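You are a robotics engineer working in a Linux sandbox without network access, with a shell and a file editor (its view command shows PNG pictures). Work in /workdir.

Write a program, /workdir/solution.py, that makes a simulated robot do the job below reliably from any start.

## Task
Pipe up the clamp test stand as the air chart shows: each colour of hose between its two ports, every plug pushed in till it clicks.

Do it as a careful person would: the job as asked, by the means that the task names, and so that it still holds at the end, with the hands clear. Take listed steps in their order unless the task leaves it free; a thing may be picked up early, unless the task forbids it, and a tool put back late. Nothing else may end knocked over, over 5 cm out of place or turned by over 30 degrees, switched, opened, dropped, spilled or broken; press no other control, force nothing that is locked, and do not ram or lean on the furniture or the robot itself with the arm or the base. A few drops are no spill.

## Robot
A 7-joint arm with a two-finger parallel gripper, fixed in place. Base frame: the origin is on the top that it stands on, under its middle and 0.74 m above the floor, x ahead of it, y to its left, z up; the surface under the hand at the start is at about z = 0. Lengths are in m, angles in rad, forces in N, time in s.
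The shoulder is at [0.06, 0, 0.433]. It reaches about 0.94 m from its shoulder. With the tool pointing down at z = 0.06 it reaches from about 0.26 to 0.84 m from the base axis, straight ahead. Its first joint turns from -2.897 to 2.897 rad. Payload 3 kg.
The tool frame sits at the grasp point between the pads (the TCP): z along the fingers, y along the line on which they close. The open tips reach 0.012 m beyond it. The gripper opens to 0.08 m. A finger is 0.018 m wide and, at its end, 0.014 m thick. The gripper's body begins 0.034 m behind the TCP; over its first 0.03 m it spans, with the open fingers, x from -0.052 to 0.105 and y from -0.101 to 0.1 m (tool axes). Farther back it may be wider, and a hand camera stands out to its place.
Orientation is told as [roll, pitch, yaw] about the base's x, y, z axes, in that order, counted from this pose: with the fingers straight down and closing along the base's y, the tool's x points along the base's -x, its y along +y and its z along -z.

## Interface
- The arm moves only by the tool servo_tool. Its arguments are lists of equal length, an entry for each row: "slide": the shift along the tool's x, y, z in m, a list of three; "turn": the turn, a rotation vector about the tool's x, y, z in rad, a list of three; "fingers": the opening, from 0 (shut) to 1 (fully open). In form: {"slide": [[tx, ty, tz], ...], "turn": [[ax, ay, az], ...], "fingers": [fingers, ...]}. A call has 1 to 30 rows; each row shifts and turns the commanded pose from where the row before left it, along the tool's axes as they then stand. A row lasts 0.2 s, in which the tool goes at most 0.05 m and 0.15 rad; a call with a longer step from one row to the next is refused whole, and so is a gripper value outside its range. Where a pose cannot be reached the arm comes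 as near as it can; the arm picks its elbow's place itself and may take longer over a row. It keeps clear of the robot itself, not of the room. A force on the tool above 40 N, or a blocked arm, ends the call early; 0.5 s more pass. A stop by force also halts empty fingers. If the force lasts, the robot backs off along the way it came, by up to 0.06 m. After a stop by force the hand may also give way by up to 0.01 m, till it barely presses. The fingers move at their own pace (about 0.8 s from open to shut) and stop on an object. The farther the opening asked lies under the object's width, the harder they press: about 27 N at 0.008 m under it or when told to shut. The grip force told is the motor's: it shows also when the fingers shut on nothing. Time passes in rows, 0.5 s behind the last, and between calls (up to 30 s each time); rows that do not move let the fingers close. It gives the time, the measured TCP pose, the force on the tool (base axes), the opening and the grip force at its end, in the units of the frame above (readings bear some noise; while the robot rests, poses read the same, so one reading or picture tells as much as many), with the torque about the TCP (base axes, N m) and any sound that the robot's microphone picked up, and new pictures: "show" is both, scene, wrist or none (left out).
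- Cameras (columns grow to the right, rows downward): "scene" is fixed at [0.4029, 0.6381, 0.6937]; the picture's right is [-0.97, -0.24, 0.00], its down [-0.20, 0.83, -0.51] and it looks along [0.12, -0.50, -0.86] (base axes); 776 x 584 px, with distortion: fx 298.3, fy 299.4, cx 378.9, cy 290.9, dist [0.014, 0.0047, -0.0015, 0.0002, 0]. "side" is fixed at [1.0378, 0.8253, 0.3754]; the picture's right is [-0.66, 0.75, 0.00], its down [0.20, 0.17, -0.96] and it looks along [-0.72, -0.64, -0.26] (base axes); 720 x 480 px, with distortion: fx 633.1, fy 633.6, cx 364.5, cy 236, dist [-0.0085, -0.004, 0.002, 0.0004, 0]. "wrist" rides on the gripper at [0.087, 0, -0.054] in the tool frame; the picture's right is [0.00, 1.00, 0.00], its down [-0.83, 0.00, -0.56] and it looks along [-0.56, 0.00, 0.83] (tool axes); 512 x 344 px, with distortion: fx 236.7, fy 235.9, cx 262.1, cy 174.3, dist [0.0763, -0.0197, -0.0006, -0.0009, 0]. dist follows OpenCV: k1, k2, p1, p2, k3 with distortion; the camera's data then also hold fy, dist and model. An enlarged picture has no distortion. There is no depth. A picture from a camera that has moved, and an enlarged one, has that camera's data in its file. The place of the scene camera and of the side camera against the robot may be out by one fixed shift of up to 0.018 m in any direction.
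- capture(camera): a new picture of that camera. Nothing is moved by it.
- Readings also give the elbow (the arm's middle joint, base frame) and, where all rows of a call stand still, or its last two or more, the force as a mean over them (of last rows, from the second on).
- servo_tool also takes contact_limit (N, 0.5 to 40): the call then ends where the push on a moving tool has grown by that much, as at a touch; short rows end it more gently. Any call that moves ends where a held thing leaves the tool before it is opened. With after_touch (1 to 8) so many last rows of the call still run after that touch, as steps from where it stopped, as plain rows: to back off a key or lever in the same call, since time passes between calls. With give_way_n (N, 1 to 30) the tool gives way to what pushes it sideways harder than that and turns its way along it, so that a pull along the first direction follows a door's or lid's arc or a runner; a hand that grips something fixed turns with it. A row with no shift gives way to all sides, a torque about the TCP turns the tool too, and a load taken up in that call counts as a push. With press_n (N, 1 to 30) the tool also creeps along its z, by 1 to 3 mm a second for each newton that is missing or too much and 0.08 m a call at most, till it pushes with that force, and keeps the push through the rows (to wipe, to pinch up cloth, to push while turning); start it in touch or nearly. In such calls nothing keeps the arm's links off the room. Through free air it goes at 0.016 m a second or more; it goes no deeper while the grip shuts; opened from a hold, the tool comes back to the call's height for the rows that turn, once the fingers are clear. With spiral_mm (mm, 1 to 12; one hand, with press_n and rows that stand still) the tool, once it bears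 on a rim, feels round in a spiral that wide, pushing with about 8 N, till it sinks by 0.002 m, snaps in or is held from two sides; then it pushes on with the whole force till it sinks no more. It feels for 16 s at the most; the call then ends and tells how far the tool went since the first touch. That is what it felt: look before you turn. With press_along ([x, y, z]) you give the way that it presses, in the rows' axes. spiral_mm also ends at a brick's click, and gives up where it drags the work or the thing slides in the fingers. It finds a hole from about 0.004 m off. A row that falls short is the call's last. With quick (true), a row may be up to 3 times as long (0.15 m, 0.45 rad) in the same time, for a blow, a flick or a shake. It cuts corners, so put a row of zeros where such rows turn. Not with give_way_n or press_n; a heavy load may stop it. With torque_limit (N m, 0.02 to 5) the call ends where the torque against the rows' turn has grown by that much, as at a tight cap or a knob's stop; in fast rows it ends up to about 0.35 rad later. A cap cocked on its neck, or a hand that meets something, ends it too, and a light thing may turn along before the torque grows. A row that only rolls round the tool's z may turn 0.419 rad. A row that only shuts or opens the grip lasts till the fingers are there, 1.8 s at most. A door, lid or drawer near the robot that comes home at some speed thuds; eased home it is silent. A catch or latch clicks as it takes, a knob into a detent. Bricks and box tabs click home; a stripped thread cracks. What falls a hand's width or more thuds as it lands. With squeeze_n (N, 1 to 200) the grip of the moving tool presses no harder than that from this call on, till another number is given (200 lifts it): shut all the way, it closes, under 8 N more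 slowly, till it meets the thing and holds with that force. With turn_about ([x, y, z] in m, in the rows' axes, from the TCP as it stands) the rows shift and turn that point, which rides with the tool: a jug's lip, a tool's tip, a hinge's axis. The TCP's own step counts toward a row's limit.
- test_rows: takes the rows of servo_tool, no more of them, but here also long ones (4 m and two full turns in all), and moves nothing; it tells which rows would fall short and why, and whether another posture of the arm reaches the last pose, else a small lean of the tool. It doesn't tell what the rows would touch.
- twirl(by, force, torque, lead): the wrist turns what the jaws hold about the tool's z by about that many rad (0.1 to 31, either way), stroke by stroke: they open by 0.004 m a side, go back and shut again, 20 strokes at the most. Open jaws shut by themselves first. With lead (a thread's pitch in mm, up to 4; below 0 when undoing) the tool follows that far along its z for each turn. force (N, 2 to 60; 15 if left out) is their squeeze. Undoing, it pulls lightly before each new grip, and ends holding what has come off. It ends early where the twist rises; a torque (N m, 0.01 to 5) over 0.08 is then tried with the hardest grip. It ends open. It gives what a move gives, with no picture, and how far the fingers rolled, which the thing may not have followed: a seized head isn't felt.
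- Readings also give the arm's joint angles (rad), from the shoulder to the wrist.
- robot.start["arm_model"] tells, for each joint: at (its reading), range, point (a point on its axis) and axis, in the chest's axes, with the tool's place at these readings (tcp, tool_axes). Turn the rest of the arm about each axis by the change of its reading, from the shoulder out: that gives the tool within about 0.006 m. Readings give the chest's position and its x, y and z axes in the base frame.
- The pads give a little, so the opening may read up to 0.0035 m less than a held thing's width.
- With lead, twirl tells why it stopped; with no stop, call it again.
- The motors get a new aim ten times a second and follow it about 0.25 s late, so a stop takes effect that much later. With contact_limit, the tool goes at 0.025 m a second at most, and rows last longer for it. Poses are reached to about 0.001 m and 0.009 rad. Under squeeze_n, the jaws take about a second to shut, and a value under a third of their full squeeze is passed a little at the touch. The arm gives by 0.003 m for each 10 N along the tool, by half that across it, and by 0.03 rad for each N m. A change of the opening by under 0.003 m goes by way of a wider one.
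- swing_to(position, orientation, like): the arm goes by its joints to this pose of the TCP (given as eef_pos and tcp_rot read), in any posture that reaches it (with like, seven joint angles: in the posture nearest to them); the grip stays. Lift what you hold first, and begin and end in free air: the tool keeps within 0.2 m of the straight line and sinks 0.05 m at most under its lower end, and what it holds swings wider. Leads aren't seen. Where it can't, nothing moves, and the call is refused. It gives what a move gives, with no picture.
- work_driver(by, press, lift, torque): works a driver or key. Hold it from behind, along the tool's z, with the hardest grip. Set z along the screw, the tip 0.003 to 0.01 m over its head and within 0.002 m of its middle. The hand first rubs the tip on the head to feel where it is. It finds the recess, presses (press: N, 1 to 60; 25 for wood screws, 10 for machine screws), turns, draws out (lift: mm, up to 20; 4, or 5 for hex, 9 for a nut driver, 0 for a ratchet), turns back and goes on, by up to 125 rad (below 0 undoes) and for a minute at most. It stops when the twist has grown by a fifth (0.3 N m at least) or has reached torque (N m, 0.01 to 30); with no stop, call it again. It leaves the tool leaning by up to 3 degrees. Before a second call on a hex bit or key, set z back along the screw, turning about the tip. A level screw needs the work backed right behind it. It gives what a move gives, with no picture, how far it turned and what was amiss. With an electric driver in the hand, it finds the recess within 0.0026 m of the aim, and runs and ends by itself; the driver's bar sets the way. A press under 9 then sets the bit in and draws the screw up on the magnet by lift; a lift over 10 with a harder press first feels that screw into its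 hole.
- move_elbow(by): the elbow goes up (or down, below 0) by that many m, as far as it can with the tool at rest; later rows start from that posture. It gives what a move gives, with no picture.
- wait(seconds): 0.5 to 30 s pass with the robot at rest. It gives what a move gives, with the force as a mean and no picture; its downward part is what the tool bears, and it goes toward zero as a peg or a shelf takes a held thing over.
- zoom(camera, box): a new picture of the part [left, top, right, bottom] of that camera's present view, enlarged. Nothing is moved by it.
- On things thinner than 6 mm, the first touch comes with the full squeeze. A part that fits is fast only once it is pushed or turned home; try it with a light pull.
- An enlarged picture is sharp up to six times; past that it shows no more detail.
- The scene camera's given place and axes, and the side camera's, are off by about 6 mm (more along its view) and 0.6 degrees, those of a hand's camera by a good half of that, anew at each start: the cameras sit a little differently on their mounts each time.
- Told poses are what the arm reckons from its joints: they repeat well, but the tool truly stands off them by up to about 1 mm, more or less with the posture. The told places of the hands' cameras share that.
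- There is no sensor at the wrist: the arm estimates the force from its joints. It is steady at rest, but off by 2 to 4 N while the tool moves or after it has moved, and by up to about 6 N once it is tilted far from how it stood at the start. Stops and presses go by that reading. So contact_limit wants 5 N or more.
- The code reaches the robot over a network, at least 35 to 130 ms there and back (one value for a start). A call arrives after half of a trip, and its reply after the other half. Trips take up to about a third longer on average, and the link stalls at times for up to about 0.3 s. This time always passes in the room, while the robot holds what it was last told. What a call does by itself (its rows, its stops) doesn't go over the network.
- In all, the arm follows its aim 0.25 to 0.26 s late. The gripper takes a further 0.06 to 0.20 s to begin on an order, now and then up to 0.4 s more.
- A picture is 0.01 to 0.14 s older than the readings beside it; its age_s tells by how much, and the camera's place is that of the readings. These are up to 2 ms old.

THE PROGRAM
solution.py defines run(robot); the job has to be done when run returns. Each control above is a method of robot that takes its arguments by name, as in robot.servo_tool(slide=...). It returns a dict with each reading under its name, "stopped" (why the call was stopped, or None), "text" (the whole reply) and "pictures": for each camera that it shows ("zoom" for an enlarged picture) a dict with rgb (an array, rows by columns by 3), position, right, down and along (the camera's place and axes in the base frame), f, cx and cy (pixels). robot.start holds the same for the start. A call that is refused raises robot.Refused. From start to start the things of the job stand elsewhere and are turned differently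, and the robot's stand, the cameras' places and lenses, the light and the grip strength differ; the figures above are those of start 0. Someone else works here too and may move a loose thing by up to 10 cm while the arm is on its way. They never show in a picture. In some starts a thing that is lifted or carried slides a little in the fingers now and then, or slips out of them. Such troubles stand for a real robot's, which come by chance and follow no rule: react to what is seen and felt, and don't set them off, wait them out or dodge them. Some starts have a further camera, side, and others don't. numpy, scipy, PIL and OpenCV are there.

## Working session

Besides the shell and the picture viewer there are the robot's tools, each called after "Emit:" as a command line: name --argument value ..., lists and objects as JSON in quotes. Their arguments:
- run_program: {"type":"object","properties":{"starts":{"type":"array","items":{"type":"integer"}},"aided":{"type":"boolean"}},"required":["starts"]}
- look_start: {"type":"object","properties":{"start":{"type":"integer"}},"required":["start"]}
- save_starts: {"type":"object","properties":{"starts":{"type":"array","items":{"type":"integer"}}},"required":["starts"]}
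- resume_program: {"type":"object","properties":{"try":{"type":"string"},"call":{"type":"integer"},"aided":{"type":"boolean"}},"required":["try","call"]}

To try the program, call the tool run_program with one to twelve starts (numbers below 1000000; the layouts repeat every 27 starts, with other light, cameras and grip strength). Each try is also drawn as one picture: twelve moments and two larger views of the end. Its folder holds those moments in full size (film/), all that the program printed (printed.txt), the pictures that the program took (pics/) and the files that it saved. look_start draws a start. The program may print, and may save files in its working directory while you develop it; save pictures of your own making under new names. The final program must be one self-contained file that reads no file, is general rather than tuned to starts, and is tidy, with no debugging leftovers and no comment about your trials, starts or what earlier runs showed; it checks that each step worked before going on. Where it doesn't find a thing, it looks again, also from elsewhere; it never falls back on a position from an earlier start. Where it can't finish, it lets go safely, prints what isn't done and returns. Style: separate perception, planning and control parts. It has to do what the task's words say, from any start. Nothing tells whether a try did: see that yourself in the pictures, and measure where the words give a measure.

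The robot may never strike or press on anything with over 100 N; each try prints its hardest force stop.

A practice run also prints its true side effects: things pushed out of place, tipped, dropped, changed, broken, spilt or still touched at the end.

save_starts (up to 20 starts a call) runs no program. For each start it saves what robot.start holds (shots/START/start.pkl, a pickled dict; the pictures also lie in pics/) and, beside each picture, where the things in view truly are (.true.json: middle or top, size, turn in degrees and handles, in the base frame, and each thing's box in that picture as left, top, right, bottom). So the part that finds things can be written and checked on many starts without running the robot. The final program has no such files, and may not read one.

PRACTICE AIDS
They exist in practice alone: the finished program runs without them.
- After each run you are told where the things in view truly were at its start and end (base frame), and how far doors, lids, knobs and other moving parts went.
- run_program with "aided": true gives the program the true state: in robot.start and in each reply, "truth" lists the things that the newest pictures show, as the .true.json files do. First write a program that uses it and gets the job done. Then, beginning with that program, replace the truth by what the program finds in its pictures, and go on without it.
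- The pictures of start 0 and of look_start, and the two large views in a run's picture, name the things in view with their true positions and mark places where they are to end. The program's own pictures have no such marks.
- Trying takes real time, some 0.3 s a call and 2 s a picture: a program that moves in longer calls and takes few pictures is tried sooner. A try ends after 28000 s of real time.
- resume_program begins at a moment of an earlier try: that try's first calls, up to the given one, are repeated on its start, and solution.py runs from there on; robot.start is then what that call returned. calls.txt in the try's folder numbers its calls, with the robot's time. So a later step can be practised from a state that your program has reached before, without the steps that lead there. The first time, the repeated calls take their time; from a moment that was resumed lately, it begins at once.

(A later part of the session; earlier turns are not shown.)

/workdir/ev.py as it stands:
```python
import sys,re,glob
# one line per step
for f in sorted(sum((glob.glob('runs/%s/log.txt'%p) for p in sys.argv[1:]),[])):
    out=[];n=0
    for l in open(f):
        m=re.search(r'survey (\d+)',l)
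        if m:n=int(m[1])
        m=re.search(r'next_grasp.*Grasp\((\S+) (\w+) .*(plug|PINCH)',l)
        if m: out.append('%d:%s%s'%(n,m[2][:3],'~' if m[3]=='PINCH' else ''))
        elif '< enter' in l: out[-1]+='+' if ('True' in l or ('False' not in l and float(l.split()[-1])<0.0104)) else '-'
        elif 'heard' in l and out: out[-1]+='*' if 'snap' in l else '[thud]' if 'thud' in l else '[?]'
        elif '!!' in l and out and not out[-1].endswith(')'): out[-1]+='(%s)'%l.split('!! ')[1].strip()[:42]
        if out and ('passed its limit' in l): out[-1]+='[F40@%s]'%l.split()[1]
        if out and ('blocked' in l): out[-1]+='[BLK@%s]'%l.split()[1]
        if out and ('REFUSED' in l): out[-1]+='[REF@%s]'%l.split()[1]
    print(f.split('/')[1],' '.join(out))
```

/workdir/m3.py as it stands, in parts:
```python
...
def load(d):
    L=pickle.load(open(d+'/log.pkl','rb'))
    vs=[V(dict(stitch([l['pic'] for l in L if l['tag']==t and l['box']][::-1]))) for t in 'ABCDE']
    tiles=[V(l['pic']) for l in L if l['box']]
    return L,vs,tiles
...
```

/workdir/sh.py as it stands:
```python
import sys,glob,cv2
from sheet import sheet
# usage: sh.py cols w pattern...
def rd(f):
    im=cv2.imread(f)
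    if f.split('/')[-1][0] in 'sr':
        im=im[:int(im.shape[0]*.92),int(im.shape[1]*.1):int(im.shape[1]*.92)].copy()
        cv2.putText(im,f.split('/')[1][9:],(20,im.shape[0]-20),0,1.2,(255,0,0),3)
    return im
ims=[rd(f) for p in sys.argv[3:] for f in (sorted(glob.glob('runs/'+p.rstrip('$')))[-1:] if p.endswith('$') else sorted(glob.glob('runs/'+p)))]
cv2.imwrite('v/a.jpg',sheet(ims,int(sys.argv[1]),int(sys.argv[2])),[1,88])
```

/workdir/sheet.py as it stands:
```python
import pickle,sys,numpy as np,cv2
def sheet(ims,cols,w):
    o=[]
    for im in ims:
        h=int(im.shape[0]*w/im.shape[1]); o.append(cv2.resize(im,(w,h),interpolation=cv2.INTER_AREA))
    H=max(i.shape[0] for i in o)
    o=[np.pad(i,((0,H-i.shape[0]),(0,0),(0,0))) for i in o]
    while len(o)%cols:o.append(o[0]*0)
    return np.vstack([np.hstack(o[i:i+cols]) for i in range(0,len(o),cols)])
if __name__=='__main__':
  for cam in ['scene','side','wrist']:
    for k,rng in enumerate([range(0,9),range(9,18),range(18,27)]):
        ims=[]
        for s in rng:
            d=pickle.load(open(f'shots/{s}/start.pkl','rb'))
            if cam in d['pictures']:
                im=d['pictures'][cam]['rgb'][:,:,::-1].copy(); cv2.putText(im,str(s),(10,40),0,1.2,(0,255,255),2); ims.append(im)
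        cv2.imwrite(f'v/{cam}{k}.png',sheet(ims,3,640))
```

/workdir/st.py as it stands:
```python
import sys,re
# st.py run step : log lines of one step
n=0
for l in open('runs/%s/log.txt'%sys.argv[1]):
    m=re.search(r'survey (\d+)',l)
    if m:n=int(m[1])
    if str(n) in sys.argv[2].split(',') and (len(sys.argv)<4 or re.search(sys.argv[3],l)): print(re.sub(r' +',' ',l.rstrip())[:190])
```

Emit:
run_program --starts '[162,163,164,165,167,169,171,174,175,176]'

```text
start 162: the program ran to its end; ended at 1004 s after 840 calls; force stops 0; side effects: none; picture: runs/034_start162/film.png
truly, at the start (base frame, m): green air hose middle [0.388, 0.358, 0.004]; green air plug middle [0.609, 0.367, 0.007], turned -87.0 degrees; green air plug middle [0.168, 0.343, 0.007], turned -87.0 degrees; black air hose middle [0.412, 0.282, 0.004]; black air plug middle [0.629, 0.319, 0.007], turned -80.0 degrees; black air plug middle [0.196, 0.238, 0.007], turned -79.0 degrees; red air hose middle [0.339, 0.302, 0.004]; red air plug middle [0.559, 0.32, 0.007], turned -85.0 degrees; red air plug middle [0.119, 0.289, 0.007], turned -86.0 degrees; yellow air hose middle [0.54, 0.242, 0.004]; yellow air plug middle [0.761, 0.243, 0.007], turned -89.0 degrees; yellow air plug middle [0.32, 0.234, 0.007], turned -88.0 degrees; blue air hose middle [0.301, 0.217, 0.004]; blue air plug middle [0.522, 0.211, 0.007], turned -92.0 degrees; blue air plug middle [0.081, 0.23, 0.007], turned -93.0 degrees; air chart middle [0.446, -0.106, 0.133], turned -180.0 degrees
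truly, at the end (base frame, m): green air hose middle [0.326, 0.079, 0.101]; green air plug middle [0.277, 0.066, 0.08], turned -50.0 degrees; green air plug middle [0.388, 0.127, 0.068], turned 27.0 degrees; black air hose middle [0.586, 0.1, 0.089]; black air plug middle [0.662, 0.041, 0.08], turned 36.0 degrees; black air plug middle [0.43, 0.127, 0.068], turned -171.0 degrees; red air hose middle [0.544, 0.072, 0.127]; red air plug middle [0.642, 0.133, 0.068], turned -21.0 degrees; red air plug middle [0.514, 0.127, 0.068], turned -156.0 degrees; yellow air hose middle [0.271, 0.093, 0.093]; yellow air plug middle [0.188, 0.066, 0.08], turned -89.0 degrees; yellow air plug middle [0.346, 0.127, 0.068], turned -110.0 degrees; blue air hose middle [0.473, 0.04, 0.145]; blue air plug middle [0.573, 0.041, 0.08], turned -35.0 degrees; blue air plug middle [0.472, 0.127, 0.068], turned -173.0 degrees
All ten plugs have clicked in.

start 163: the program ran to its end; ended at 1934 s after 1408 calls; force stops 1, the hardest at 40 N; side effects: none; picture: runs/034_start163/film.png
truly, at the start (base frame, m): green air hose middle [0.321, 0.373, 0.004]; green air plug middle [0.541, 0.381, 0.007], turned -88.0 degrees; green air plug middle [0.1, 0.361, 0.007], turned -87.0 degrees; black air hose middle [0.515, 0.373, 0.003]; black air plug middle [0.731, 0.327, 0.007], turned -102.0 degrees; black air plug middle [0.298, 0.413, 0.007], turned -101.0 degrees; red air hose middle [0.349, 0.308, 0.004]; red air plug middle [0.57, 0.316, 0.007], turned -88.0 degrees; red air plug middle [0.129, 0.306, 0.007], turned -89.0 degrees; yellow air hose middle [0.504, 0.276, 0.004]; yellow air plug middle [0.724, 0.263, 0.007], turned -93.0 degrees; yellow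 air plug middle [0.283, 0.282, 0.007], turned -92.0 degrees; blue air hose middle [0.318, 0.258, 0.004]; blue air plug middle [0.538, 0.253, 0.007], turned -92.0 degrees; blue air plug middle [0.097, 0.269, 0.007], turned -92.0 degrees; air chart middle [0.438, -0.073, 0.133], turned 178.0 degrees
truly, at the end (base frame, m): green air hose middle [0.327, 0.211, 0.04]; green air plug middle [0.277, 0.116, 0.08], turned -60.0 degrees; green air plug middle [0.437, 0.365, 0.007], turned -12.0 degrees; black air hose middle [0.621, 0.209, 0.077]; black air plug middle [0.543, 0.358, 0.008], turned -15.0 degrees; black air plug middle [0.662, 0.091, 0.08], turned -151.0 degrees; red air hose middle [0.35, 0.305, 0.004]; red air plug middle [0.57, 0.294, 0.007], turned -95.0 degrees; red air plug middle [0.13, 0.306, 0.007], turned -88.0 degrees; yellow air hose middle [0.25, 0.138, 0.089]; yellow air plug middle [0.188, 0.116, 0.08], turned -93.0 degrees; yellow air plug middle [0.346, 0.177, 0.068], turned -22.0 degrees; blue air hose middle [0.317, 0.257, 0.004]; blue air plug middle [0.538, 0.251, 0.007], turned -93.0 degrees; blue air plug middle [0.097, 0.269, 0.007], turned -92.0 degrees
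With the black hose: the plug has moved too far in the fingers.
With the black hose: the plug is not properly in the fingers.
With the yellow hose: the plug is not properly in the fingers.
With the black hose: it slipped out of the fingers.
With the black hose: something is in the way of the fingers.
With the green hose: the plug is not properly in the fingers.
With the black hose: the plug is not properly in the fingers.
With the black hose: the plug is not properly in the fingers.
With the black hose: the plug did not go into valve FREE.
With the green hose: the fingers missed the hose.
Not done: no plug in valve SUPPLY, valve GRIP, valve FREE, valve LIFT, regulator AIR, clamp CLOSE.

start 164: the program ran to its end; ended at 892 s after 767 calls; force stops 0; side effects: none; picture: runs/034_start164/film.png
truly, at the start (base frame, m): green air hose middle [0.288, 0.309, 0.004]; green air plug middle [0.508, 0.331, 0.007], turned -83.0 degrees; green air plug middle [0.07, 0.278, 0.007], turned -84.0 degrees; black air hose middle [0.602, 0.298, 0.004]; black air plug middle [0.822, 0.311, 0.007], turned -88.0 degrees; black air plug middle [0.382, 0.297, 0.007], turned -92.0 degrees; red air hose middle [0.477, 0.275, 0.004]; red air plug middle [0.697, 0.277, 0.007], turned -93.0 degrees; red air plug middle [0.257, 0.26, 0.007], turned -83.0 degrees; yellow air hose middle [0.544, 0.255, 0.004]; yellow air plug middle [0.765, 0.261, 0.007], turned -88.0 degrees; yellow air plug middle [0.324, 0.244, 0.007], turned -88.0 degrees; blue air hose middle [0.417, 0.21, 0.004]; blue air plug middle [0.638, 0.211, 0.007], turned -90.0 degrees; blue air plug middle [0.197, 0.215, 0.007], turned -91.0 degrees; air chart middle [0.597, -0.157, 0.133],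 turned -175.0 degrees
truly, at the end (base frame, m): green air hose middle [0.339, 0.102, 0.086]; green air plug middle [0.327, 0.066, 0.08], turned -48.0 degrees; green air plug middle [0.438, 0.127, 0.068], turned 32.0 degrees; black air hose middle [0.63, 0.096, 0.09]; black air plug middle [0.712, 0.041, 0.08], turned 93.0 degrees; black air plug middle [0.48, 0.127, 0.068], turned 144.0 degrees; red air hose middle [0.683, 0.121, 0.097]; red air plug middle [0.564, 0.127, 0.068], turned -100.0 degrees; red air plug middle [0.692, 0.133, 0.068], turned -155.0 degrees; yellow air hose middle [0.273, 0.099, 0.075]; yellow air plug middle [0.396, 0.127, 0.068], turned 39.0 degrees; yellow air plug middle [0.238, 0.066, 0.08], turned 158.0 degrees; blue air hose middle [0.526, 0.034, 0.135]; blue air plug middle [0.522, 0.127, 0.068], turned 24.0 degrees; blue air plug middle [0.623, 0.041, 0.08], turned 118.0 degrees
All ten plugs have clicked in.

start 165: the program ran to its end; ended at 1036 s after 833 calls; force stops 0; side effects: none; picture: runs/034_start165/film.png
truly, at the start (base frame, m): green air hose middle [0.437, 0.319, 0.003]; green air plug middle [0.655, 0.313, 0.007], turned -81.0 degrees; green air plug middle [0.218, 0.339, 0.007], turned -90.0 degrees; black air hose middle [0.642, 0.26, 0.005]; black air plug middle [0.852, 0.209, 0.007], turned -90.0 degrees; black air plug middle [0.432, 0.301, 0.007], turned -84.0 degrees; red air hose middle [0.393, 0.319, 0.005]; red air plug middle [0.608, 0.35, 0.007], turned -94.0 degrees; red air plug middle [0.18, 0.264, 0.007], turned -80.0 degrees; yellow air hose middle [0.579, 0.241, 0.004]; yellow air plug middle [0.797, 0.271, 0.007], turned -79.0 degrees; yellow air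 plug middle [0.36, 0.244, 0.007], turned -100.0 degrees; blue air hose middle [0.307, 0.219, 0.004]; blue air plug middle [0.527, 0.204, 0.007], turned -94.0 degrees; blue air plug middle [0.087, 0.239, 0.007], turned -95.0 degrees; air chart middle [0.513, -0.124, 0.133], turned 176.0 degrees
truly, at the end (base frame, m): green air hose middle [0.275, 0.115, 0.132]; green air plug middle [0.277, 0.066, 0.08], turned -64.0 degrees; green air plug middle [0.388, 0.127, 0.068], turned 75.0 degrees; black air hose middle [0.564, 0.06, 0.089]; black air plug middle [0.662, 0.041, 0.08], turned 65.0 degrees; black air plug middle [0.43, 0.127, 0.068], turned 58.0 degrees; red air hose middle [0.629, 0.119, 0.096]; red air plug middle [0.514, 0.127, 0.068], turned -159.0 degrees; red air plug middle [0.642, 0.133, 0.068], turned -155.0 degrees; yellow air hose middle [0.224, 0.13, 0.09]; yellow air plug middle [0.188, 0.066, 0.08], turned -89.0 degrees; yellow air plug middle [0.346, 0.127, 0.068], turned 178.0 degrees; blue air hose middle [0.485, 0.084, 0.102]; blue air plug middle [0.573, 0.041, 0.08], turned -33.0 degrees; blue air plug middle [0.472, 0.127, 0.068], turned -156.0 degrees
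All ten plugs have clicked in.

start 167: the program ran to its end; ended at 1006 s after 822 calls; force stops 0; side effects: none; picture: runs/034_start167/film.png
truly, at the start (base frame, m): green air hose middle [0.377, 0.394, 0.004]; green air plug middle [0.597, 0.406, 0.007], turned -86.0 degrees; green air plug middle [0.157, 0.376, 0.007], turned -86.0 degrees; black air hose middle [0.593, 0.369, 0.004]; black air plug middle [0.813, 0.385, 0.007], turned -85.0 degrees; black air plug middle [0.373, 0.346, 0.007], turned -85.0 degrees; red air hose middle [0.365, 0.303, 0.004]; red air plug middle [0.585, 0.314, 0.007], turned -87.0 degrees; red air plug middle [0.144, 0.297, 0.007], turned -88.0 degrees; yellow air hose middle [0.597, 0.279, 0.004]; yellow air plug middle [0.816, 0.261, 0.007], turned -94.0 degrees; yellow air plug middle [0.376, 0.292, 0.007], turned -94.0 degrees; blue air hose middle [0.396, 0.252, 0.004]; blue air plug middle [0.616, 0.256, 0.007], turned -89.0 degrees; blue air plug middle [0.175, 0.253, 0.007], turned -90.0 degrees; air chart middle [0.457, -0.069, 0.133], turned 178.0 degrees
truly, at the end (base frame, m): green air hose middle [0.34, 0.148, 0.091]; green air plug middle [0.327, 0.116, 0.08], turned -45.0 degrees; green air plug middle [0.438, 0.177, 0.068], turned 27.0 degrees; black air hose middle [0.632, 0.141, 0.086]; black air plug middle [0.48, 0.177, 0.068], turned -104.0 degrees; black air plug middle [0.712, 0.091, 0.08], turned -87.0 degrees; red air hose middle [0.663, 0.17, 0.085]; red air plug middle [0.564, 0.177, 0.068], turned -156.0 degrees; red air plug middle [0.692, 0.183, 0.068], turned -152.0 degrees; yellow air hose middle [0.268, 0.144, 0.075]; yellow air plug middle [0.396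, 0.177, 0.068], turned 40.0 degrees; yellow air plug middle [0.238, 0.116, 0.08], turned 150.0 degrees; blue air hose middle [0.553, 0.078, 0.086]; blue air plug middle [0.522, 0.177, 0.068], turned 83.0 degrees; blue air plug middle [0.623, 0.091, 0.08], turned 168.0 degrees
With the green hose: there is no room to take the plug.
All ten plugs have clicked in.

start 169: the program ran to its end; ended at 963 s after 831 calls; force stops 0; side effects: none; picture: runs/034_start169/film.png
truly, at the start (base frame, m): green air hose middle [0.412, 0.324, 0.004]; green air plug middle [0.633, 0.317, 0.007], turned -90.0 degrees; green air plug middle [0.192, 0.325, 0.007], turned -91.0 degrees; black air hose middle [0.583, 0.298, 0.004]; black air plug middle [0.804, 0.299, 0.007], turned -89.0 degrees; black air plug middle [0.363, 0.296, 0.007], turned -91.0 degrees; red air hose middle [0.329, 0.261, 0.004]; red air plug middle [0.549, 0.266, 0.007], turned -89.0 degrees; red air plug middle [0.108, 0.261, 0.007], turned -90.0 degrees; yellow air hose middle [0.48, 0.308, 0.005]; yellow air plug middle [0.695, 0.351, 0.007], turned -80.0 degrees; yellow air plug middle [0.269, 0.246, 0.007], turned -80.0 degrees; blue air hose middle [0.389, 0.224, 0.004]; blue air plug middle [0.609, 0.208, 0.007], turned -95.0 degrees; blue air plug middle [0.169, 0.248, 0.007], turned -97.0 degrees; air chart middle [0.498, -0.105, 0.133], turned -179.0 degrees
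truly, at the end (base frame, m): green air hose middle [0.344, 0.112, 0.103]; green air plug middle [0.327, 0.066, 0.08], turned -64.0 degrees; green air plug middle [0.438, 0.127, 0.068], turned -24.0 degrees; black air hose middle [0.634, 0.096, 0.085]; black air plug middle [0.712, 0.041, 0.08], turned 33.0 degrees; black air plug middle [0.48, 0.127, 0.068], turned -164.0 degrees; red air hose middle [0.656, 0.128, 0.082]; red air plug middle [0.692, 0.133, 0.068], turned 145.0 degrees; red air plug middle [0.564, 0.127, 0.068], turned -156.0 degrees; yellow air hose middle [0.275, 0.118, 0.085]; yellow air plug middle [0.238, 0.066, 0.08], turned -89.0 degrees; yellow air plug middle [0.396, 0.127, 0.068], turned -157.0 degrees; blue air hose middle [0.518, 0.042, 0.123]; blue air plug middle [0.522, 0.127, 0.068], turned 17.0 degrees; blue air plug middle [0.623, 0.041, 0.08], turned 88.0 degrees
With the blue hose: the fingers missed the hose.
All ten plugs have clicked in.

start 171: the program ran to its end; ended at 1105 s after 905 calls; force stops 0; side effects: none; picture: runs/034_start171/film.png
truly, at the start (base frame, m): green air hose middle [0.285, 0.316, 0.004]; green air plug middle [0.505, 0.331, 0.007], turned -86.0 degrees; green air plug middle [0.065, 0.295, 0.007], turned -85.0 degrees; black air hose middle [0.586, 0.318, 0.004]; black air plug middle [0.805, 0.338, 0.007], turned -84.0 degrees; black air plug middle [0.367, 0.292, 0.007], turned -84.0 degrees; red air hose middle [0.421, 0.25, 0.004]; red air plug middle [0.632, 0.255, 0.007], turned -66.0 degrees; red air plug middle [0.208, 0.245, 0.007], turned -69.0 degrees; yellow air hose middle [0.493, 0.261, 0.004]; yellow air plug middle [0.713, 0.279, 0.007],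 turned -89.0 degrees; yellow air plug middle [0.275, 0.231, 0.007], turned -82.0 degrees; blue air hose middle [0.38, 0.202, 0.004]; blue air plug middle [0.601, 0.205, 0.007], turned -90.0 degrees; blue air plug middle [0.159, 0.205, 0.007], turned -90.0 degrees; air chart middle [0.42, -0.119, 0.133], turned 178.0 degrees
truly, at the end (base frame, m): green air hose middle [0.338, 0.101, 0.082]; green air plug middle [0.327, 0.066, 0.08], turned -63.0 degrees; green air plug middle [0.438, 0.127, 0.068], turned 17.0 degrees; black air hose middle [0.632, 0.086, 0.076]; black air plug middle [0.712, 0.041, 0.08], turned 6.0 degrees; black air plug middle [0.48, 0.127, 0.068], turned -134.0 degrees; red air hose middle [0.659, 0.147, 0.063]; red air plug middle [0.564, 0.127, 0.068], turned -100.0 degrees; red air plug middle [0.692, 0.133, 0.068], turned -162.0 degrees; yellow air hose middle [0.279, 0.093, 0.076]; yellow air plug middle [0.238, 0.066, 0.08], turned -29.0 degrees; yellow air plug middle [0.396, 0.127, 0.068], turned -124.0 degrees; blue air hose middle [0.531, 0.026, 0.114]; blue air plug middle [0.623, 0.041, 0.08], turned -32.0 degrees; blue air plug middle [0.522, 0.127, 0.068], turned -152.0 degrees
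All ten plugs have clicked in.

start 174: the program ran to its end; ended at 961 s after 798 calls; force stops 0; side effects: none; picture: runs/034_start174/film.png
truly, at the start (base frame, m): green air hose middle [0.308, 0.409, 0.004]; green air plug middle [0.527, 0.43, 0.007], turned -84.0 degrees; green air plug middle [0.089, 0.382, 0.007], turned -83.0 degrees; black air hose middle [0.418, 0.342, 0.004]; black air plug middle [0.634, 0.386, 0.007], turned -78.0 degrees; black air plug middle [0.204, 0.29, 0.007], turned -75.0 degrees; red air hose middle [0.334, 0.306, 0.004]; red air plug middle [0.554, 0.318, 0.007], turned -87.0 degrees; red air plug middle [0.113, 0.3, 0.007], turned -88.0 degrees; yellow air hose middle [0.589, 0.283, 0.004]; yellow air plug middle [0.809, 0.268, 0.007], turned -94.0 degrees; yellow air plug middle [0.368, 0.292, 0.007], turned -93.0 degrees; blue air hose middle [0.33, 0.252, 0.004]; blue air plug middle [0.551, 0.255, 0.007], turned -90.0 degrees; blue air plug middle [0.109, 0.255, 0.007], turned -90.0 degrees; air chart middle [0.476, -0.068, 0.133], turned 179.0 degrees
truly, at the end (base frame, m): green air hose middle [0.302, 0.149, 0.086]; green air plug middle [0.277, 0.116, 0.08], turned -65.0 degrees; green air plug middle [0.388, 0.177, 0.068], turned 29.0 degrees; black air hose middle [0.589, 0.139, 0.089]; black air plug middle [0.662, 0.091, 0.08], turned 33.0 degrees; black air plug middle [0.43, 0.177, 0.068], turned -158.0 degrees; red air hose middle [0.628, 0.18, 0.084]; red air plug middle [0.642, 0.183, 0.068], turned 83.0 degrees; red air plug middle [0.514, 0.177, 0.068], turned 23.0 degrees; yellow air hose middle [0.242, 0.147, 0.085]; yellow air plug middle [0.188, 0.116, 0.08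], turned -90.0 degrees; yellow air plug middle [0.346, 0.177, 0.068], turned -42.0 degrees; blue air hose middle [0.478, 0.082, 0.126]; blue air plug middle [0.573, 0.091, 0.08], turned -95.0 degrees; blue air plug middle [0.472, 0.177, 0.068], turned -141.0 degrees
All ten plugs have clicked in.

start 175: the program ran to its end; ended at 1102 s after 852 calls; force stops 0; side effects: none; picture: runs/034_start175/film.png
truly, at the start (base frame, m): green air hose middle [0.4, 0.413, 0.004]; green air plug middle [0.621, 0.406, 0.007], turned -91.0 degrees; green air plug middle [0.18, 0.413, 0.007], turned -91.0 degrees; black air hose middle [0.501, 0.389, 0.004]; black air plug middle [0.719, 0.364, 0.007], turned -98.0 degrees; black air plug middle [0.281, 0.389, 0.007], turned -86.0 degrees; red air hose middle [0.246, 0.305, 0.004]; red air plug middle [0.466, 0.321, 0.007], turned -86.0 degrees; red air plug middle [0.025, 0.296, 0.007], turned -87.0 degrees; yellow air hose middle [0.502, 0.305, 0.004]; yellow air plug middle [0.722, 0.318, 0.007], turned -86.0 degrees; yellow air plug middle [0.282, 0.285, 0.007], turned -85.0 degrees; blue air hose middle [0.283, 0.254, 0.004]; blue air plug middle [0.503, 0.261, 0.007], turned -89.0 degrees; blue air plug middle [0.062, 0.252, 0.007], turned -89.0 degrees; air chart middle [0.434, -0.099, 0.133], turned -174.0 degrees
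truly, at the end (base frame, m): green air hose middle [0.289, 0.162, 0.087]; green air plug middle [0.277, 0.116, 0.08], turned -64.0 degrees; green air plug middle [0.388, 0.177, 0.068], turned -28.0 degrees; black air hose middle [0.585, 0.154, 0.088]; black air plug middle [0.662, 0.091, 0.08], turned 63.0 degrees; black air plug middle [0.43, 0.177, 0.068], turned -165.0 degrees; red air hose middle [0.564, 0.114, 0.136]; red air plug middle [0.642, 0.183, 0.068], turned -22.0 degrees; red air plug middle [0.514, 0.177, 0.068], turned -156.0 degrees; yellow air hose middle [0.256, 0.145, 0.088]; yellow air plug middle [0.188, 0.116, 0.08], turned -61.0 degrees; yellow air plug middle [0.346, 0.177, 0.068], turned 36.0 degrees; blue air hose middle [0.463, 0.149, 0.101]; blue air plug middle [0.472, 0.177, 0.068], turned 172.0 degrees; blue air plug middle [0.573, 0.091, 0.08], turned -152.0 degrees
All ten plugs have clicked in.

start 176: the program ran to its end; ended at 983 s after 836 calls; force stops 0; side effects: none; picture: runs/034_start176/film.png
truly, at the start (base frame, m): green air hose middle [0.339, 0.374, 0.004]; green air plug middle [0.559, 0.374, 0.007], turned -92.0 degrees; green air plug middle [0.119, 0.358, 0.007], turned -87.0 degrees; black air hose middle [0.473, 0.375, 0.004]; black air plug middle [0.691, 0.404, 0.007], turned -87.0 degrees; black air plug middle [0.256, 0.338, 0.007], turned -82.0 degrees; red air hose middle [0.339, 0.31, 0.004]; red air plug middle [0.559, 0.308, 0.007], turned -91.0 degrees; red air plug middle [0.119, 0.319, 0.007], turned -92.0 degrees; yellow air hose middle [0.548, 0.274, 0.004]; yellow air plug middle [0.767, 0.252, 0.007], turned -95.0 degrees; yellow air plug middle [0.328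, 0.291, 0.007], turned -95.0 degrees; blue air hose middle [0.322, 0.263, 0.004]; blue air plug middle [0.542, 0.259, 0.007], turned -92.0 degrees; blue air plug middle [0.101, 0.273, 0.007], turned -92.0 degrees
truly, at the end (base frame, m): green air hose middle [0.293, 0.163, 0.083]; green air plug middle [0.277, 0.116, 0.08], turned -65.0 degrees; green air plug middle [0.388, 0.177, 0.068], turned 1.0 degrees; black air hose middle [0.585, 0.148, 0.083]; black air plug middle [0.662, 0.091, 0.08], turned 34.0 degrees; black air plug middle [0.43, 0.177, 0.068], turned -164.0 degrees; red air hose middle [0.549, 0.126, 0.141]; red air plug middle [0.514, 0.177, 0.068], turned 26.0 degrees; red air plug middle [0.642, 0.183, 0.068], turned 71.0 degrees; yellow air hose middle [0.237, 0.149, 0.085]; yellow air plug middle [0.188, 0.116, 0.08], turned -89.0 degrees; yellow air plug middle [0.346, 0.177, 0.068], turned -70.0 degrees; blue air hose middle [0.485, 0.074, 0.114]; blue air plug middle [0.573, 0.091, 0.08], turned -3.0 degrees; blue air plug middle [0.472, 0.177, 0.068], turned -160.0 degrees
With the red hose: there is no room to take the plug.
All ten plugs have clicked in.
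```

```bash
cd /workdir; python ev.py '034*'
```

```text
034_start162 1:bla+* 2:bla+* 3:yel~ 4:yel-+* 5:yel~ 6:yel+* 7:gre+* 8:gre~ 9:gre+* 10:blu~ 11:blu+* 12:blu+* 13:red+* 14:red+*
034_start163 1:bla-(plug_in the plug has moved too far in the ) 2:bla-(sight the plug is not properly in the fing) 3:bla+* 4:bla~ 5:yel~ 6:yel+* 7:yel(take_plug the plug is not properly in the ) 8:yel~ 9:yel+* 10:bla~ 11:bla~ 12:bla~(draw_out it slipped out of the fingers) 13:bla~ 14:bla~ 15:bla~ 16:bla~(take_hose something is in the way of the f) 17:gre+* 18:gre~ 19:gre(take_plug the plug is not properly in the )[F40@c916] 20:bla~ 21:bla~ 22:bla--(sight the plug is not properly in the fing) 23:bla-(sight the plug is not properly in the fing) 24:bla--------(plug_in the plug did not go into valve FRE) 25:bla~ 26:gre~(take_hose the fingers missed the hose) 27:gre~ 28:gre~
034_start164 1:bla+* 2:bla+* 3:blu++* 4:blu+* 5:red+* 6:red+* 7:yel+* 8:yel~ 9:yel+* 10:gre+* 11:gre~ 12:gre+*
034_start165 1:yel[REF@c83]+* 2:yel~ 3:yel+* 4:gre+* 5:gre+* 6:bla~ 7:bla+* 8:bla--++* 9:blu~ 10:blu+* 11:blu+* 12:red+* 13:red+*
034_start167 1:bla+* 2:bla+* 3:blu+* 4:blu~ 5:blu+* 6:red+* 7:red+* 8:yel~ 9:yel+* 10:yel+* 11:gre+* 12:gre(take_plug there is no room to take the plu) 13:gre~ 14:gre+*
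034_start169 1:bla+* 2:bla+* 3:yel+* 4:yel~ 5:yel+* 6:gre+* 7:gre~ 8:gre+* 9:blu+* 10:blu~(take_hose the fingers missed the hose) 11:blu~ 12:blu+* 13:red+* 14:red+*
034_start171 1:bla+* 2:bla+++++* 3:yel-+* 4:yel~ 5:yel+* 6:gre+* 7:gre~ 8:gre+* 9:blu~ 10:blu+* 11:blu+* 12:red+* 13:red~ 14:red-+*
034_start174 1:bla+* 2:bla+* 3:yel~ 4:yel+* 5:yel+* 6:gre+* 7:gre~ 8:gre+* 9:blu~ 10:blu+* 11:blu+* 12:red+* 13:red+*
034_start175 1:bla+* 2:bla~ 3:bla+* 4:yel+* 5:yel~ 6:yel+* 7:gre+* 8:gre~ 9:gre+* 10:blu~ 11:blu+* 12:blu~ 13:blu+* 14:red+* 15:red+*
034_start176 1:bla+* 2:bla+* 3:yel~ 4:yel+* 5:yel+* 6:gre+* 7:gre~ 8:gre+* 9:blu~ 10:blu+* 11:blu+* 12:red(take_plug there is no room to take the plu) 13:red+* 14:red+*
```

```bash
cd /workdir && python st.py 034_start163 1,2,3 'fit|sight|!!|seat|enter|STOP|heard' | cut -c1-175; python sh.py 4 420 '034_start163/f00[13568].jpg' '034_start163/f009.jpg' '034_start163/f01[02457].jpg' '034_start163/f022.jpg'
```

```text
 56.9 c75 fit 1 plug_edges q0.71 Part([0.7291 0.3248 0.0065] [ 0.979 -0.198 0.042]) moved [-4.0183 0.3411 -0.498 ] tool [-32.2 0.5 37.8] ang 47.4 -0.5
 64.3 c80 fit 2 plug_edges q0.36 Part([0.7283 0.3234 0.0764] [ 0.985 -0.168 0.043]) moved [-0.7153 -1.3891 -0.1344] tool [-1.5 1.5 12.2] ang 45.0 -1.8
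 64.3 c80 fit 3 plug_edges q0.76 Part([0.7282 0.3229 0.0764] [ 0.978 -0.204 0.038]) moved [-0.8371 -1.9197 -0.1234] tool [-1.5 2. 12.2] ang 44.8 0.3
 64.3 c80 < first_seat black Part([-0.0015 0.002 0.0122] [0.704 0.006 0.71 ]) clamp OPEN -> Pose([0.652 0.0928 0.0876] h152 l-44.8) Part([0.6054 0.3662 0.007 ] [-0.199 0.98 0.
 102.0 c96 fit 4 plug_edges q0.73 Part([0.6607 0.0888 0.1036] [ 0.002 -0.002 -1. ]) moved [-0.8049 -1.2218 -0.4146] tool [-1.1 0.6 12.4] ang 44.6 -0.0
 102.0 c96 fit 5 plug_edges q0.74 Part([0.6605 0.089 0.1035] [ 0.005 -0.003 -1. ]) moved [-1.0428 -1.086 -0.4699] tool [-0.9 0.6 12.2] ang 44.4 -0.0
 102.0 c96 fit 6 port_edges q0.50 Part([0.6633 0.0919 0.0736] [-0. 0. 1.]) moved [1.8167 1.8213 3.0631] tool [19.4 4.5 34.3] ang -135.2 0.0
 102.0 c96 < sight clamp OPEN 152.000 -> Pose([0.6528 0.094 0.088 ] h152 l-44.6)
 105.0 c98 servo [0.6528, 0.0935, 0.1045] h152 l-45 F [0.1, -2.1, 1.9] w 0.0145 STOP stopped in row 4: the force on the tool changed by as much as was asked; the commanded pos
 105.0 c98 < enter . -> 0.016
 119.3 c107 fit 7 plug_edges q0.26 Part([0.662 0.0911 0.1041] [-0.001 -0.003 -1. ]) moved [0.5234 1.0177 0.1195] tool [-1.2 1.7 12.3] ang 44.6 -0.2
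 119.3 c107 fit 8 plug_edges q0.48 Part([0.6632 0.0905 0.1033] [-0.378 0.188 -0.907]) moved [ 1.6555 0.3917 -0.6601] tool [-1.6 1.7 13.7] ang 69.6 -0.7
 119.3 c107 fit 9 port_edges q0.42 Part([0.6634 0.092 0.0722] [ 0. -0. 1.]) moved [1.8776 1.9832 1.6748] tool [20.7 3.2 35.5] ang -135.4 0.0
 119.3 c107 < sight clamp OPEN 152.000 -> Pose([0.6488 0.0949 0.0833] h152 l-69.6)
 119.3 c107 !! plug_in the plug has moved too far in the fingers
 131.4 c114 servo [0.5742, 0.3508, 0.0226] h328 l45 F [1.0, -1.9, 2.0] w 0.0128 STOP stopped in row 2: the force on the tool changed by as much as was asked; the commanded pos
 157.8 c147 fit 10 plug_edges q0.60 Part([0.629 0.3443 0.0062] [-0.357 0.934 0.021]) moved [ 1.2288 0.4899 -2.8013] tool [-31. 1.3 42.3] ang 46.2 0.1
 165.6 c152 fit 11 plug_edges q0.33 Part([0.6291 0.3445 0.0762] [-0.364 0.931 0.02 ]) moved [0.0952 0.1485 0.0059] tool [-1.2 0.1 12.6] ang 44.9 -0.4
 165.6 c152 fit 12 plug_edges q0.77 Part([0.6287 0.3448 0.0736] [-0.431 0.902 0.032]) moved [-0.2858 0.447 -2.6311] tool [-2.8 -0.1 14.8] ang 45.6 -4.6
 165.6 c152 < first_seat black Part([-0.0028 -0.0001 0.0148] [ 0.712 -0.08 0.698]) clamp OPEN -> Pose([0.6505 0.096 0.0883] h152 l-45.6) Part([0.6054 0.3662 0.007 ] [-0.199 0.
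 206.7 c167 fit 13 plug_edges q0.66 Part([0.6617 0.0905 0.1035] [-0.029 -0.06 -0.998]) moved [ 0.1596 0.3949 -0.4936] tool [-2.4 0.3 15.1] ang 45.5 -3.8
 206.7 c167 fit 14 plug_edges q0.68 Part([0.662 0.0903 0.1035] [-0.032 -0.054 -0.998]) moved [ 0.4358 0.1995 -0.4663] tool [-2.7 0.3 15.3] ang 45.7 -3.6
 206.7 c167 fit 15 port_edges q0.34 Part([0.6634 0.0921 0.072 ] [-0. 0. 1.]) moved [1.8724 2.0038 1.4898] tool [19.6 2.5 37.7] ang -134.4 0.0
 206.7 c167 < sight clamp OPEN 152.000 -> Pose([0.6504 0.0956 0.0888] h152 l-45.5)
 209.9 c169 servo [0.6508, 0.0957, 0.1054] h152 l-46 F [0.8, -2.5, 0.4] w 0.0141 STOP stopped in row 5: the force on the tool changed by as much as was asked; the commanded po
 209.9 c169 < enter . -> 0.017
 224.2 c178 fit 16 plug_edges q0.20 Part([0.6612 0.0895 0.1037] [-0.026 -0.06 -0.998]) moved [-0.3292 -0.5607 -0.3067] tool [-2.2 -0.3 15.3] ang 45.2 -3.7
 224.2 c178 fit 17 plug_edges q0.42 Part([0.661 0.0913 0.101 ] [ 0.384 -0.207 -0.9 ]) moved [-0.5485 1.2163 -3.0391] tool [ 0.5 1.1 16.4] ang 19.6 -0.2
 224.2 c178 !! sight the plug is not properly in the fingers
 224.2 c178 !! plug_in the plug is not properly in the fingers
 235.6 c185 servo [0.2824, 0.3192, 0.0273] h100 l45 F [0.2, 0.7, 3.6] w 0.0126 STOP stopped in row 2: the force on the tool changed by as much as was asked; the commanded pose
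 264.9 c219 fit 18 plug_edges q0.64 Part([0.2752 0.3389 0.006 ] [-0.382 0.923 0.041]) moved [ 3.6264 -2.9351 -1.0433] tool [-32.7 2.1 38.1] ang 47.3 1.5
 272.7 c224 fit 19 plug_edges q0.70 Part([0.2766 0.338 0.0754] [-0.348 0.937 0.04 ]) moved [ 1.4152 -0.926 -0.5333] tool [-2.9 1. 12.1] ang 45.0 2.1
 272.7 c224 fit 20 plug_edges q0.74 Part([0.2766 0.338 0.075 ] [-0.347 0.937 0.041]) moved [ 1.4122 -0.9681 -0.9266] tool [-3.2 0.9 12.4] ang 45.0 2.2
 272.7 c224 < first_seat black Part([-0.0032 0.0009 0.0124] [0.707 0.038 0.706]) clamp OPEN -> Pose([0.6514 0.0944 0.0865] h152 l-45.0) Part([0.6054 0.3662 0.007 ] [-0.199 0.9
 316.0 c239 fit 21 plug_edges q0.69 Part([0.6613 0.0903 0.1029] [ 0.016 0.022 -1. ]) moved [-0.2612 0.2652 -1.1174] tool [-2.1 1. 12.9] ang 44.8 1.5
 316.0 c239 fit 22 plug_edges q0.75 Part([0.6609 0.0905 0.1028] [ 0.021 0.019 -1. ]) moved [-0.6577 0.4817 -1.1897] tool [-1.8 1.1 12.6] ang 44.5 1.5
 316.0 c239 fit 23 port_edges q0.38 Part([0.6633 0.0921 0.0715] [0. 0. 1.]) moved [1.8073 2.0619 1.0235] tool [19.3 3.6 35.8] ang -135.0 0.0
 316.0 c239 < sight clamp OPEN 152.000 -> Pose([0.6535 0.0962 0.0887] h152 l-44.8)
 319.3 c241 < enter . -> 0.009
 321.1 c242 servo [0.654, 0.0956, 0.0911] h152 l-45 F [2.8, -4.8, 14.0] w 0.0145 heard: snap
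```

View /workdir/v/a.jpg

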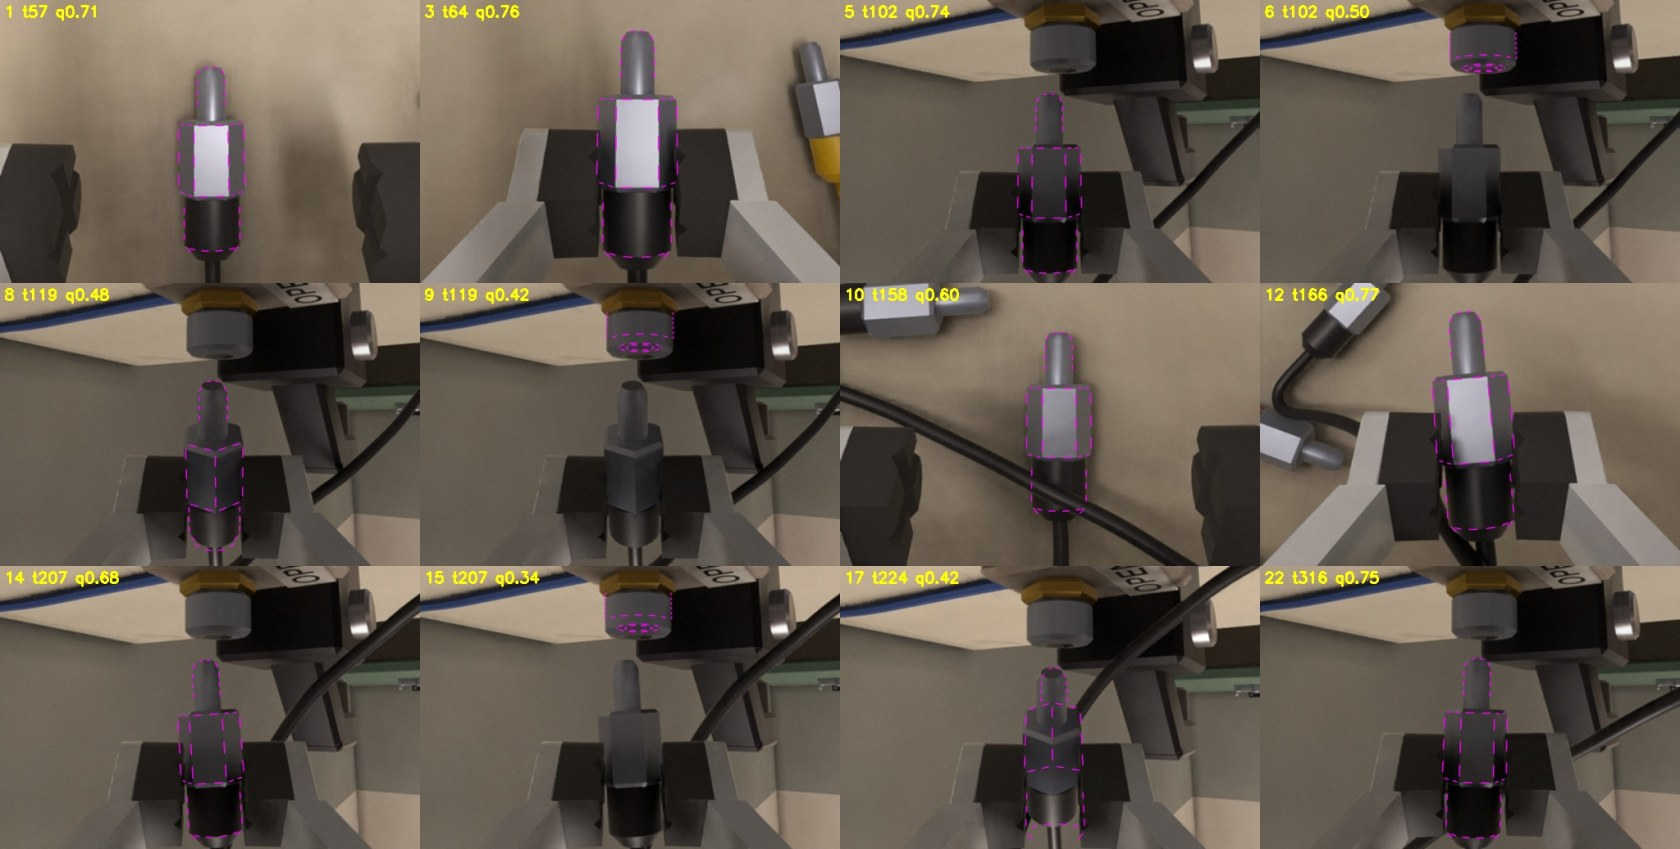

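```bash
cd /workdir && sed -n '1,/^def colour_cast/p' src/14_scene.py; sed -n '1,70p' src/10_pictures.py; ls runs/034_start163/pics | head -50 | tr '\n' ' '; python - <<'E'
import pickle,glob,numpy as np
np.set_printoptions(precision=1,suppress=True,linewidth=200)
for f in sorted(glob.glob('runs/028*/s01.pkl')+glob.glob('runs/034*/s01.pkl')):
    d=pickle.load(open(f,'rb'));print(f[5:17],d['mount']*1000,d['stand']['origin']*1000,round(d['stand']['axes'][1,0]*1000,1))
E
```

```text
# ---- colours ----------------------------------------------------------------

TINTS = {"red": (0.86, -0.06), "blue": (-0.38, 0.51), "green": (-0.62, -0.48), "yellow": (0.16, -0.93)}
PLATE_TINT = np.array([-0.04, 0.06])


def tint_of(rgb):
    """Red and blue against green, as logarithms: a colour without its brightness."""
    tone = np.log(rgb + 8)
    return tone[..., ::2] - tone[..., 1:2]


def colour_cast(pictures, stand):
# =============================================================================
# Perception
# =============================================================================

class Picture:
    """An enlarged, hence undistorted, picture with its camera."""

    def __init__(self, data, mount=np.zeros(6)):
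        self.rgb = np.asarray(data["rgb"], np.float32)
        self.f = float(data["f"])
        self.middle = np.array([data["cx"], data["cy"]], float)
        axes = np.column_stack([data["right"], data["down"], data["along"]])
        self.told = Frame(np.array(data["position"], float), Rotation.from_matrix(axes).as_matrix())
        self.remount(mount)

    def remount(self, mount):
        """Correct the told camera pose by a shift and a turn in its own axes."""
        self.camera = Frame(self.told.to_base(mount[:3]), self.told.axes @ rotation(mount[3:]))
        self.eye = self.camera.origin

    def project(self, points):
        local = self.camera.to_local(points)
        return self.middle + self.f * local[..., :2] / np.maximum(local[..., 2:], 1e-6)

    def rays(self, pixels):
        flat = (np.asarray(pixels) - self.middle) / self.f
        return flat @ self.camera.axes[:, :2].T + self.camera.axes[:, 2]

    def scale(self, point):
        """Pixels to the metre at a point."""
        return self.f / self.camera.to_local(point)[2]

    def shows(self, points):
        pixels = self.project(points)
        return np.all((pixels > 1) & (pixels < np.array(self.rgb.shape[1::-1]) - 2), -1)

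    def colours_at(self, points):
        return lookup(self.rgb, self.project(points))


def lookup(image, pixels):
    """Bilinear samples of an image at a two-dimensional array of pixels."""
    return cv2.remap(image, np.asarray(pixels, np.float32), None, cv2.INTER_LINEAR,
                     borderMode=cv2.BORDER_REPLICATE)


def plane_grid(xs, ys, z):
    x, y = np.meshgrid(xs, ys)
    return np.stack([x, y, np.full_like(x, z)], -1)


def disc(radius):
    return cv2.getStructuringElement(cv2.MORPH_ELLIPSE, (2 * radius + 1, 2 * radius + 1))


# ---- the stand --------------------------------------------------------------

def centre_of_hole(picture, guess):
    """Fit a circle to the rim of a dark hole; None if it is no port's hole."""
    spokes = heading_vector(np.arange(0.0, 360.0, 10.0))
    radii = np.arange(0.0015, 0.0058, 0.0001)
    design = np.column_stack([spokes[:, :2], np.ones(len(spokes))])
    centre = guess.copy()
    for _ in range(2):
        grey = picture.colours_at(centre + spokes[:, None] * radii[:, None]).mean(-1)
        rise = np.maximum(np.diff(grey, axis=1), 1e-3) ** 3
        rim = rise @ (radii[1:] - 0.00005) / rise.sum(1)
        circle = np.linalg.lstsq(design, rim, rcond=None)[0]
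        centre[:2] += circle[:2]
    is_round = np.std(rim - design @ circle) < 0.00025
000_scene.json 000_scene.png 000_side.json 000_side.png 000_wrist.json 000_wrist.png 003_zoom.json 003_zoom.png 004_zoom.json 004_zoom.png 005_zoom.json 005_zoom.png 006_zoom.json 006_zoom.png 007_zoom.json 007_zoom.png 008_zoom.json 008_zoom.png 012_zoom.json 012_zoom.png 013_zoom.json 013_zoom.png 014_zoom.json 014_zoom.png 015_zoom.json 015_zoom.png 016_zoom.json 016_zoom.png 017_zoom.json 017_zoom.png 021_zoom.json 021_zoom.png 022_zoom.json 022_zoom.png 023_zoom.json 023_zoom.png 024_zoom.json 024_zoom.png 025_zoom.json 025_zoom.png 026_zoom.json 026_zoom.png 032_zoom.json 032_zoom.png 039_zoom.json 039_zoom.png 045_zoom.json 045_zoom.png 046_zoom.json 046_zoom.png 028_start139 [-2.9  1.2 -1.4  0.5  0.5  2.8] [480.  176.9   0. ] 1.8
028_start141 [-0.8 -2.4 -0.1 -2.9 -2.1  1.9] [479.7 127.5   0. ] -0.3
028_start143 [-1.3 -1.7 -2.5 -2.4  2.2 -0.1] [479.1 176.4   0. ] -2.9
028_start145 [ 2.   0.6 -3.7  3.7  8.2 -0.8] [479.9 177.7   0. ] 0.6
028_start146 [-0.8 -0.6  5.8 -1.2 -1.   1. ] [479.9 127.4   0. ] -1.8
028_start148 [1.6 3.9 1.  1.1 3.4 2.2] [429.9 177.4   0. ] 1.0
028_start151 [ 2.2  1.2  6.1 -2.9  2.1  4.8] [480.2 126.9   0. ] 0.9
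028_start155 [ 1.9  1.1 -2.7  2.1  7.7 -0.3] [429.4 176.    0. ] -1.7
028_start156 [-1.5  0.5 -1.5 -3.5 -9.7  2. ] [479.7 127.4   0. ] 0.3
034_start162 [2.5 0.6 6.3 4.3 3.7 1.7] [429.5 127.2   0. ] 0.6
034_start163 [ 2.1  5.2 -4.9  2.9 -3.5  3. ] [429.8 176.8   0. ] -3.2
034_start164 [ 0.9 -0.3 -0.1  3.8  2.   0.9] [479.8 126.5   0. ] -1.9
034_start165 [ 0.9  1.9  1.4 -5.   4.6 -4.9] [431.1 127.5   0. ] 1.7
034_start167 [ 1.5  1.9 -2.9  2.2 -2.  -2.8] [479.9 176.4   0. ] -1.8
034_start169 [ 2.  -1.   2.1 -2.2  2.4  4.2] [480.8 127.5   0. ] -1.5
034_start171 [-1.1 -0.1  7.6  8.1 -0.8 -5.8] [479.2 126.9   0. ] 3.8
034_start174 [  3.5   0.5  -1.1   7.1   2.2 -13.8] [431.  177.2   0. ] 5.1
034_start175 [ 0.2 -0.2  1.3  2.1 -3.  -2.5] [429.5 177.3   0. ] -0.2
034_start176 [ 1.3  3.7 -3.1 -1.9 -2.6 -1.5] [430.3 176.9   0. ] 0.5
```

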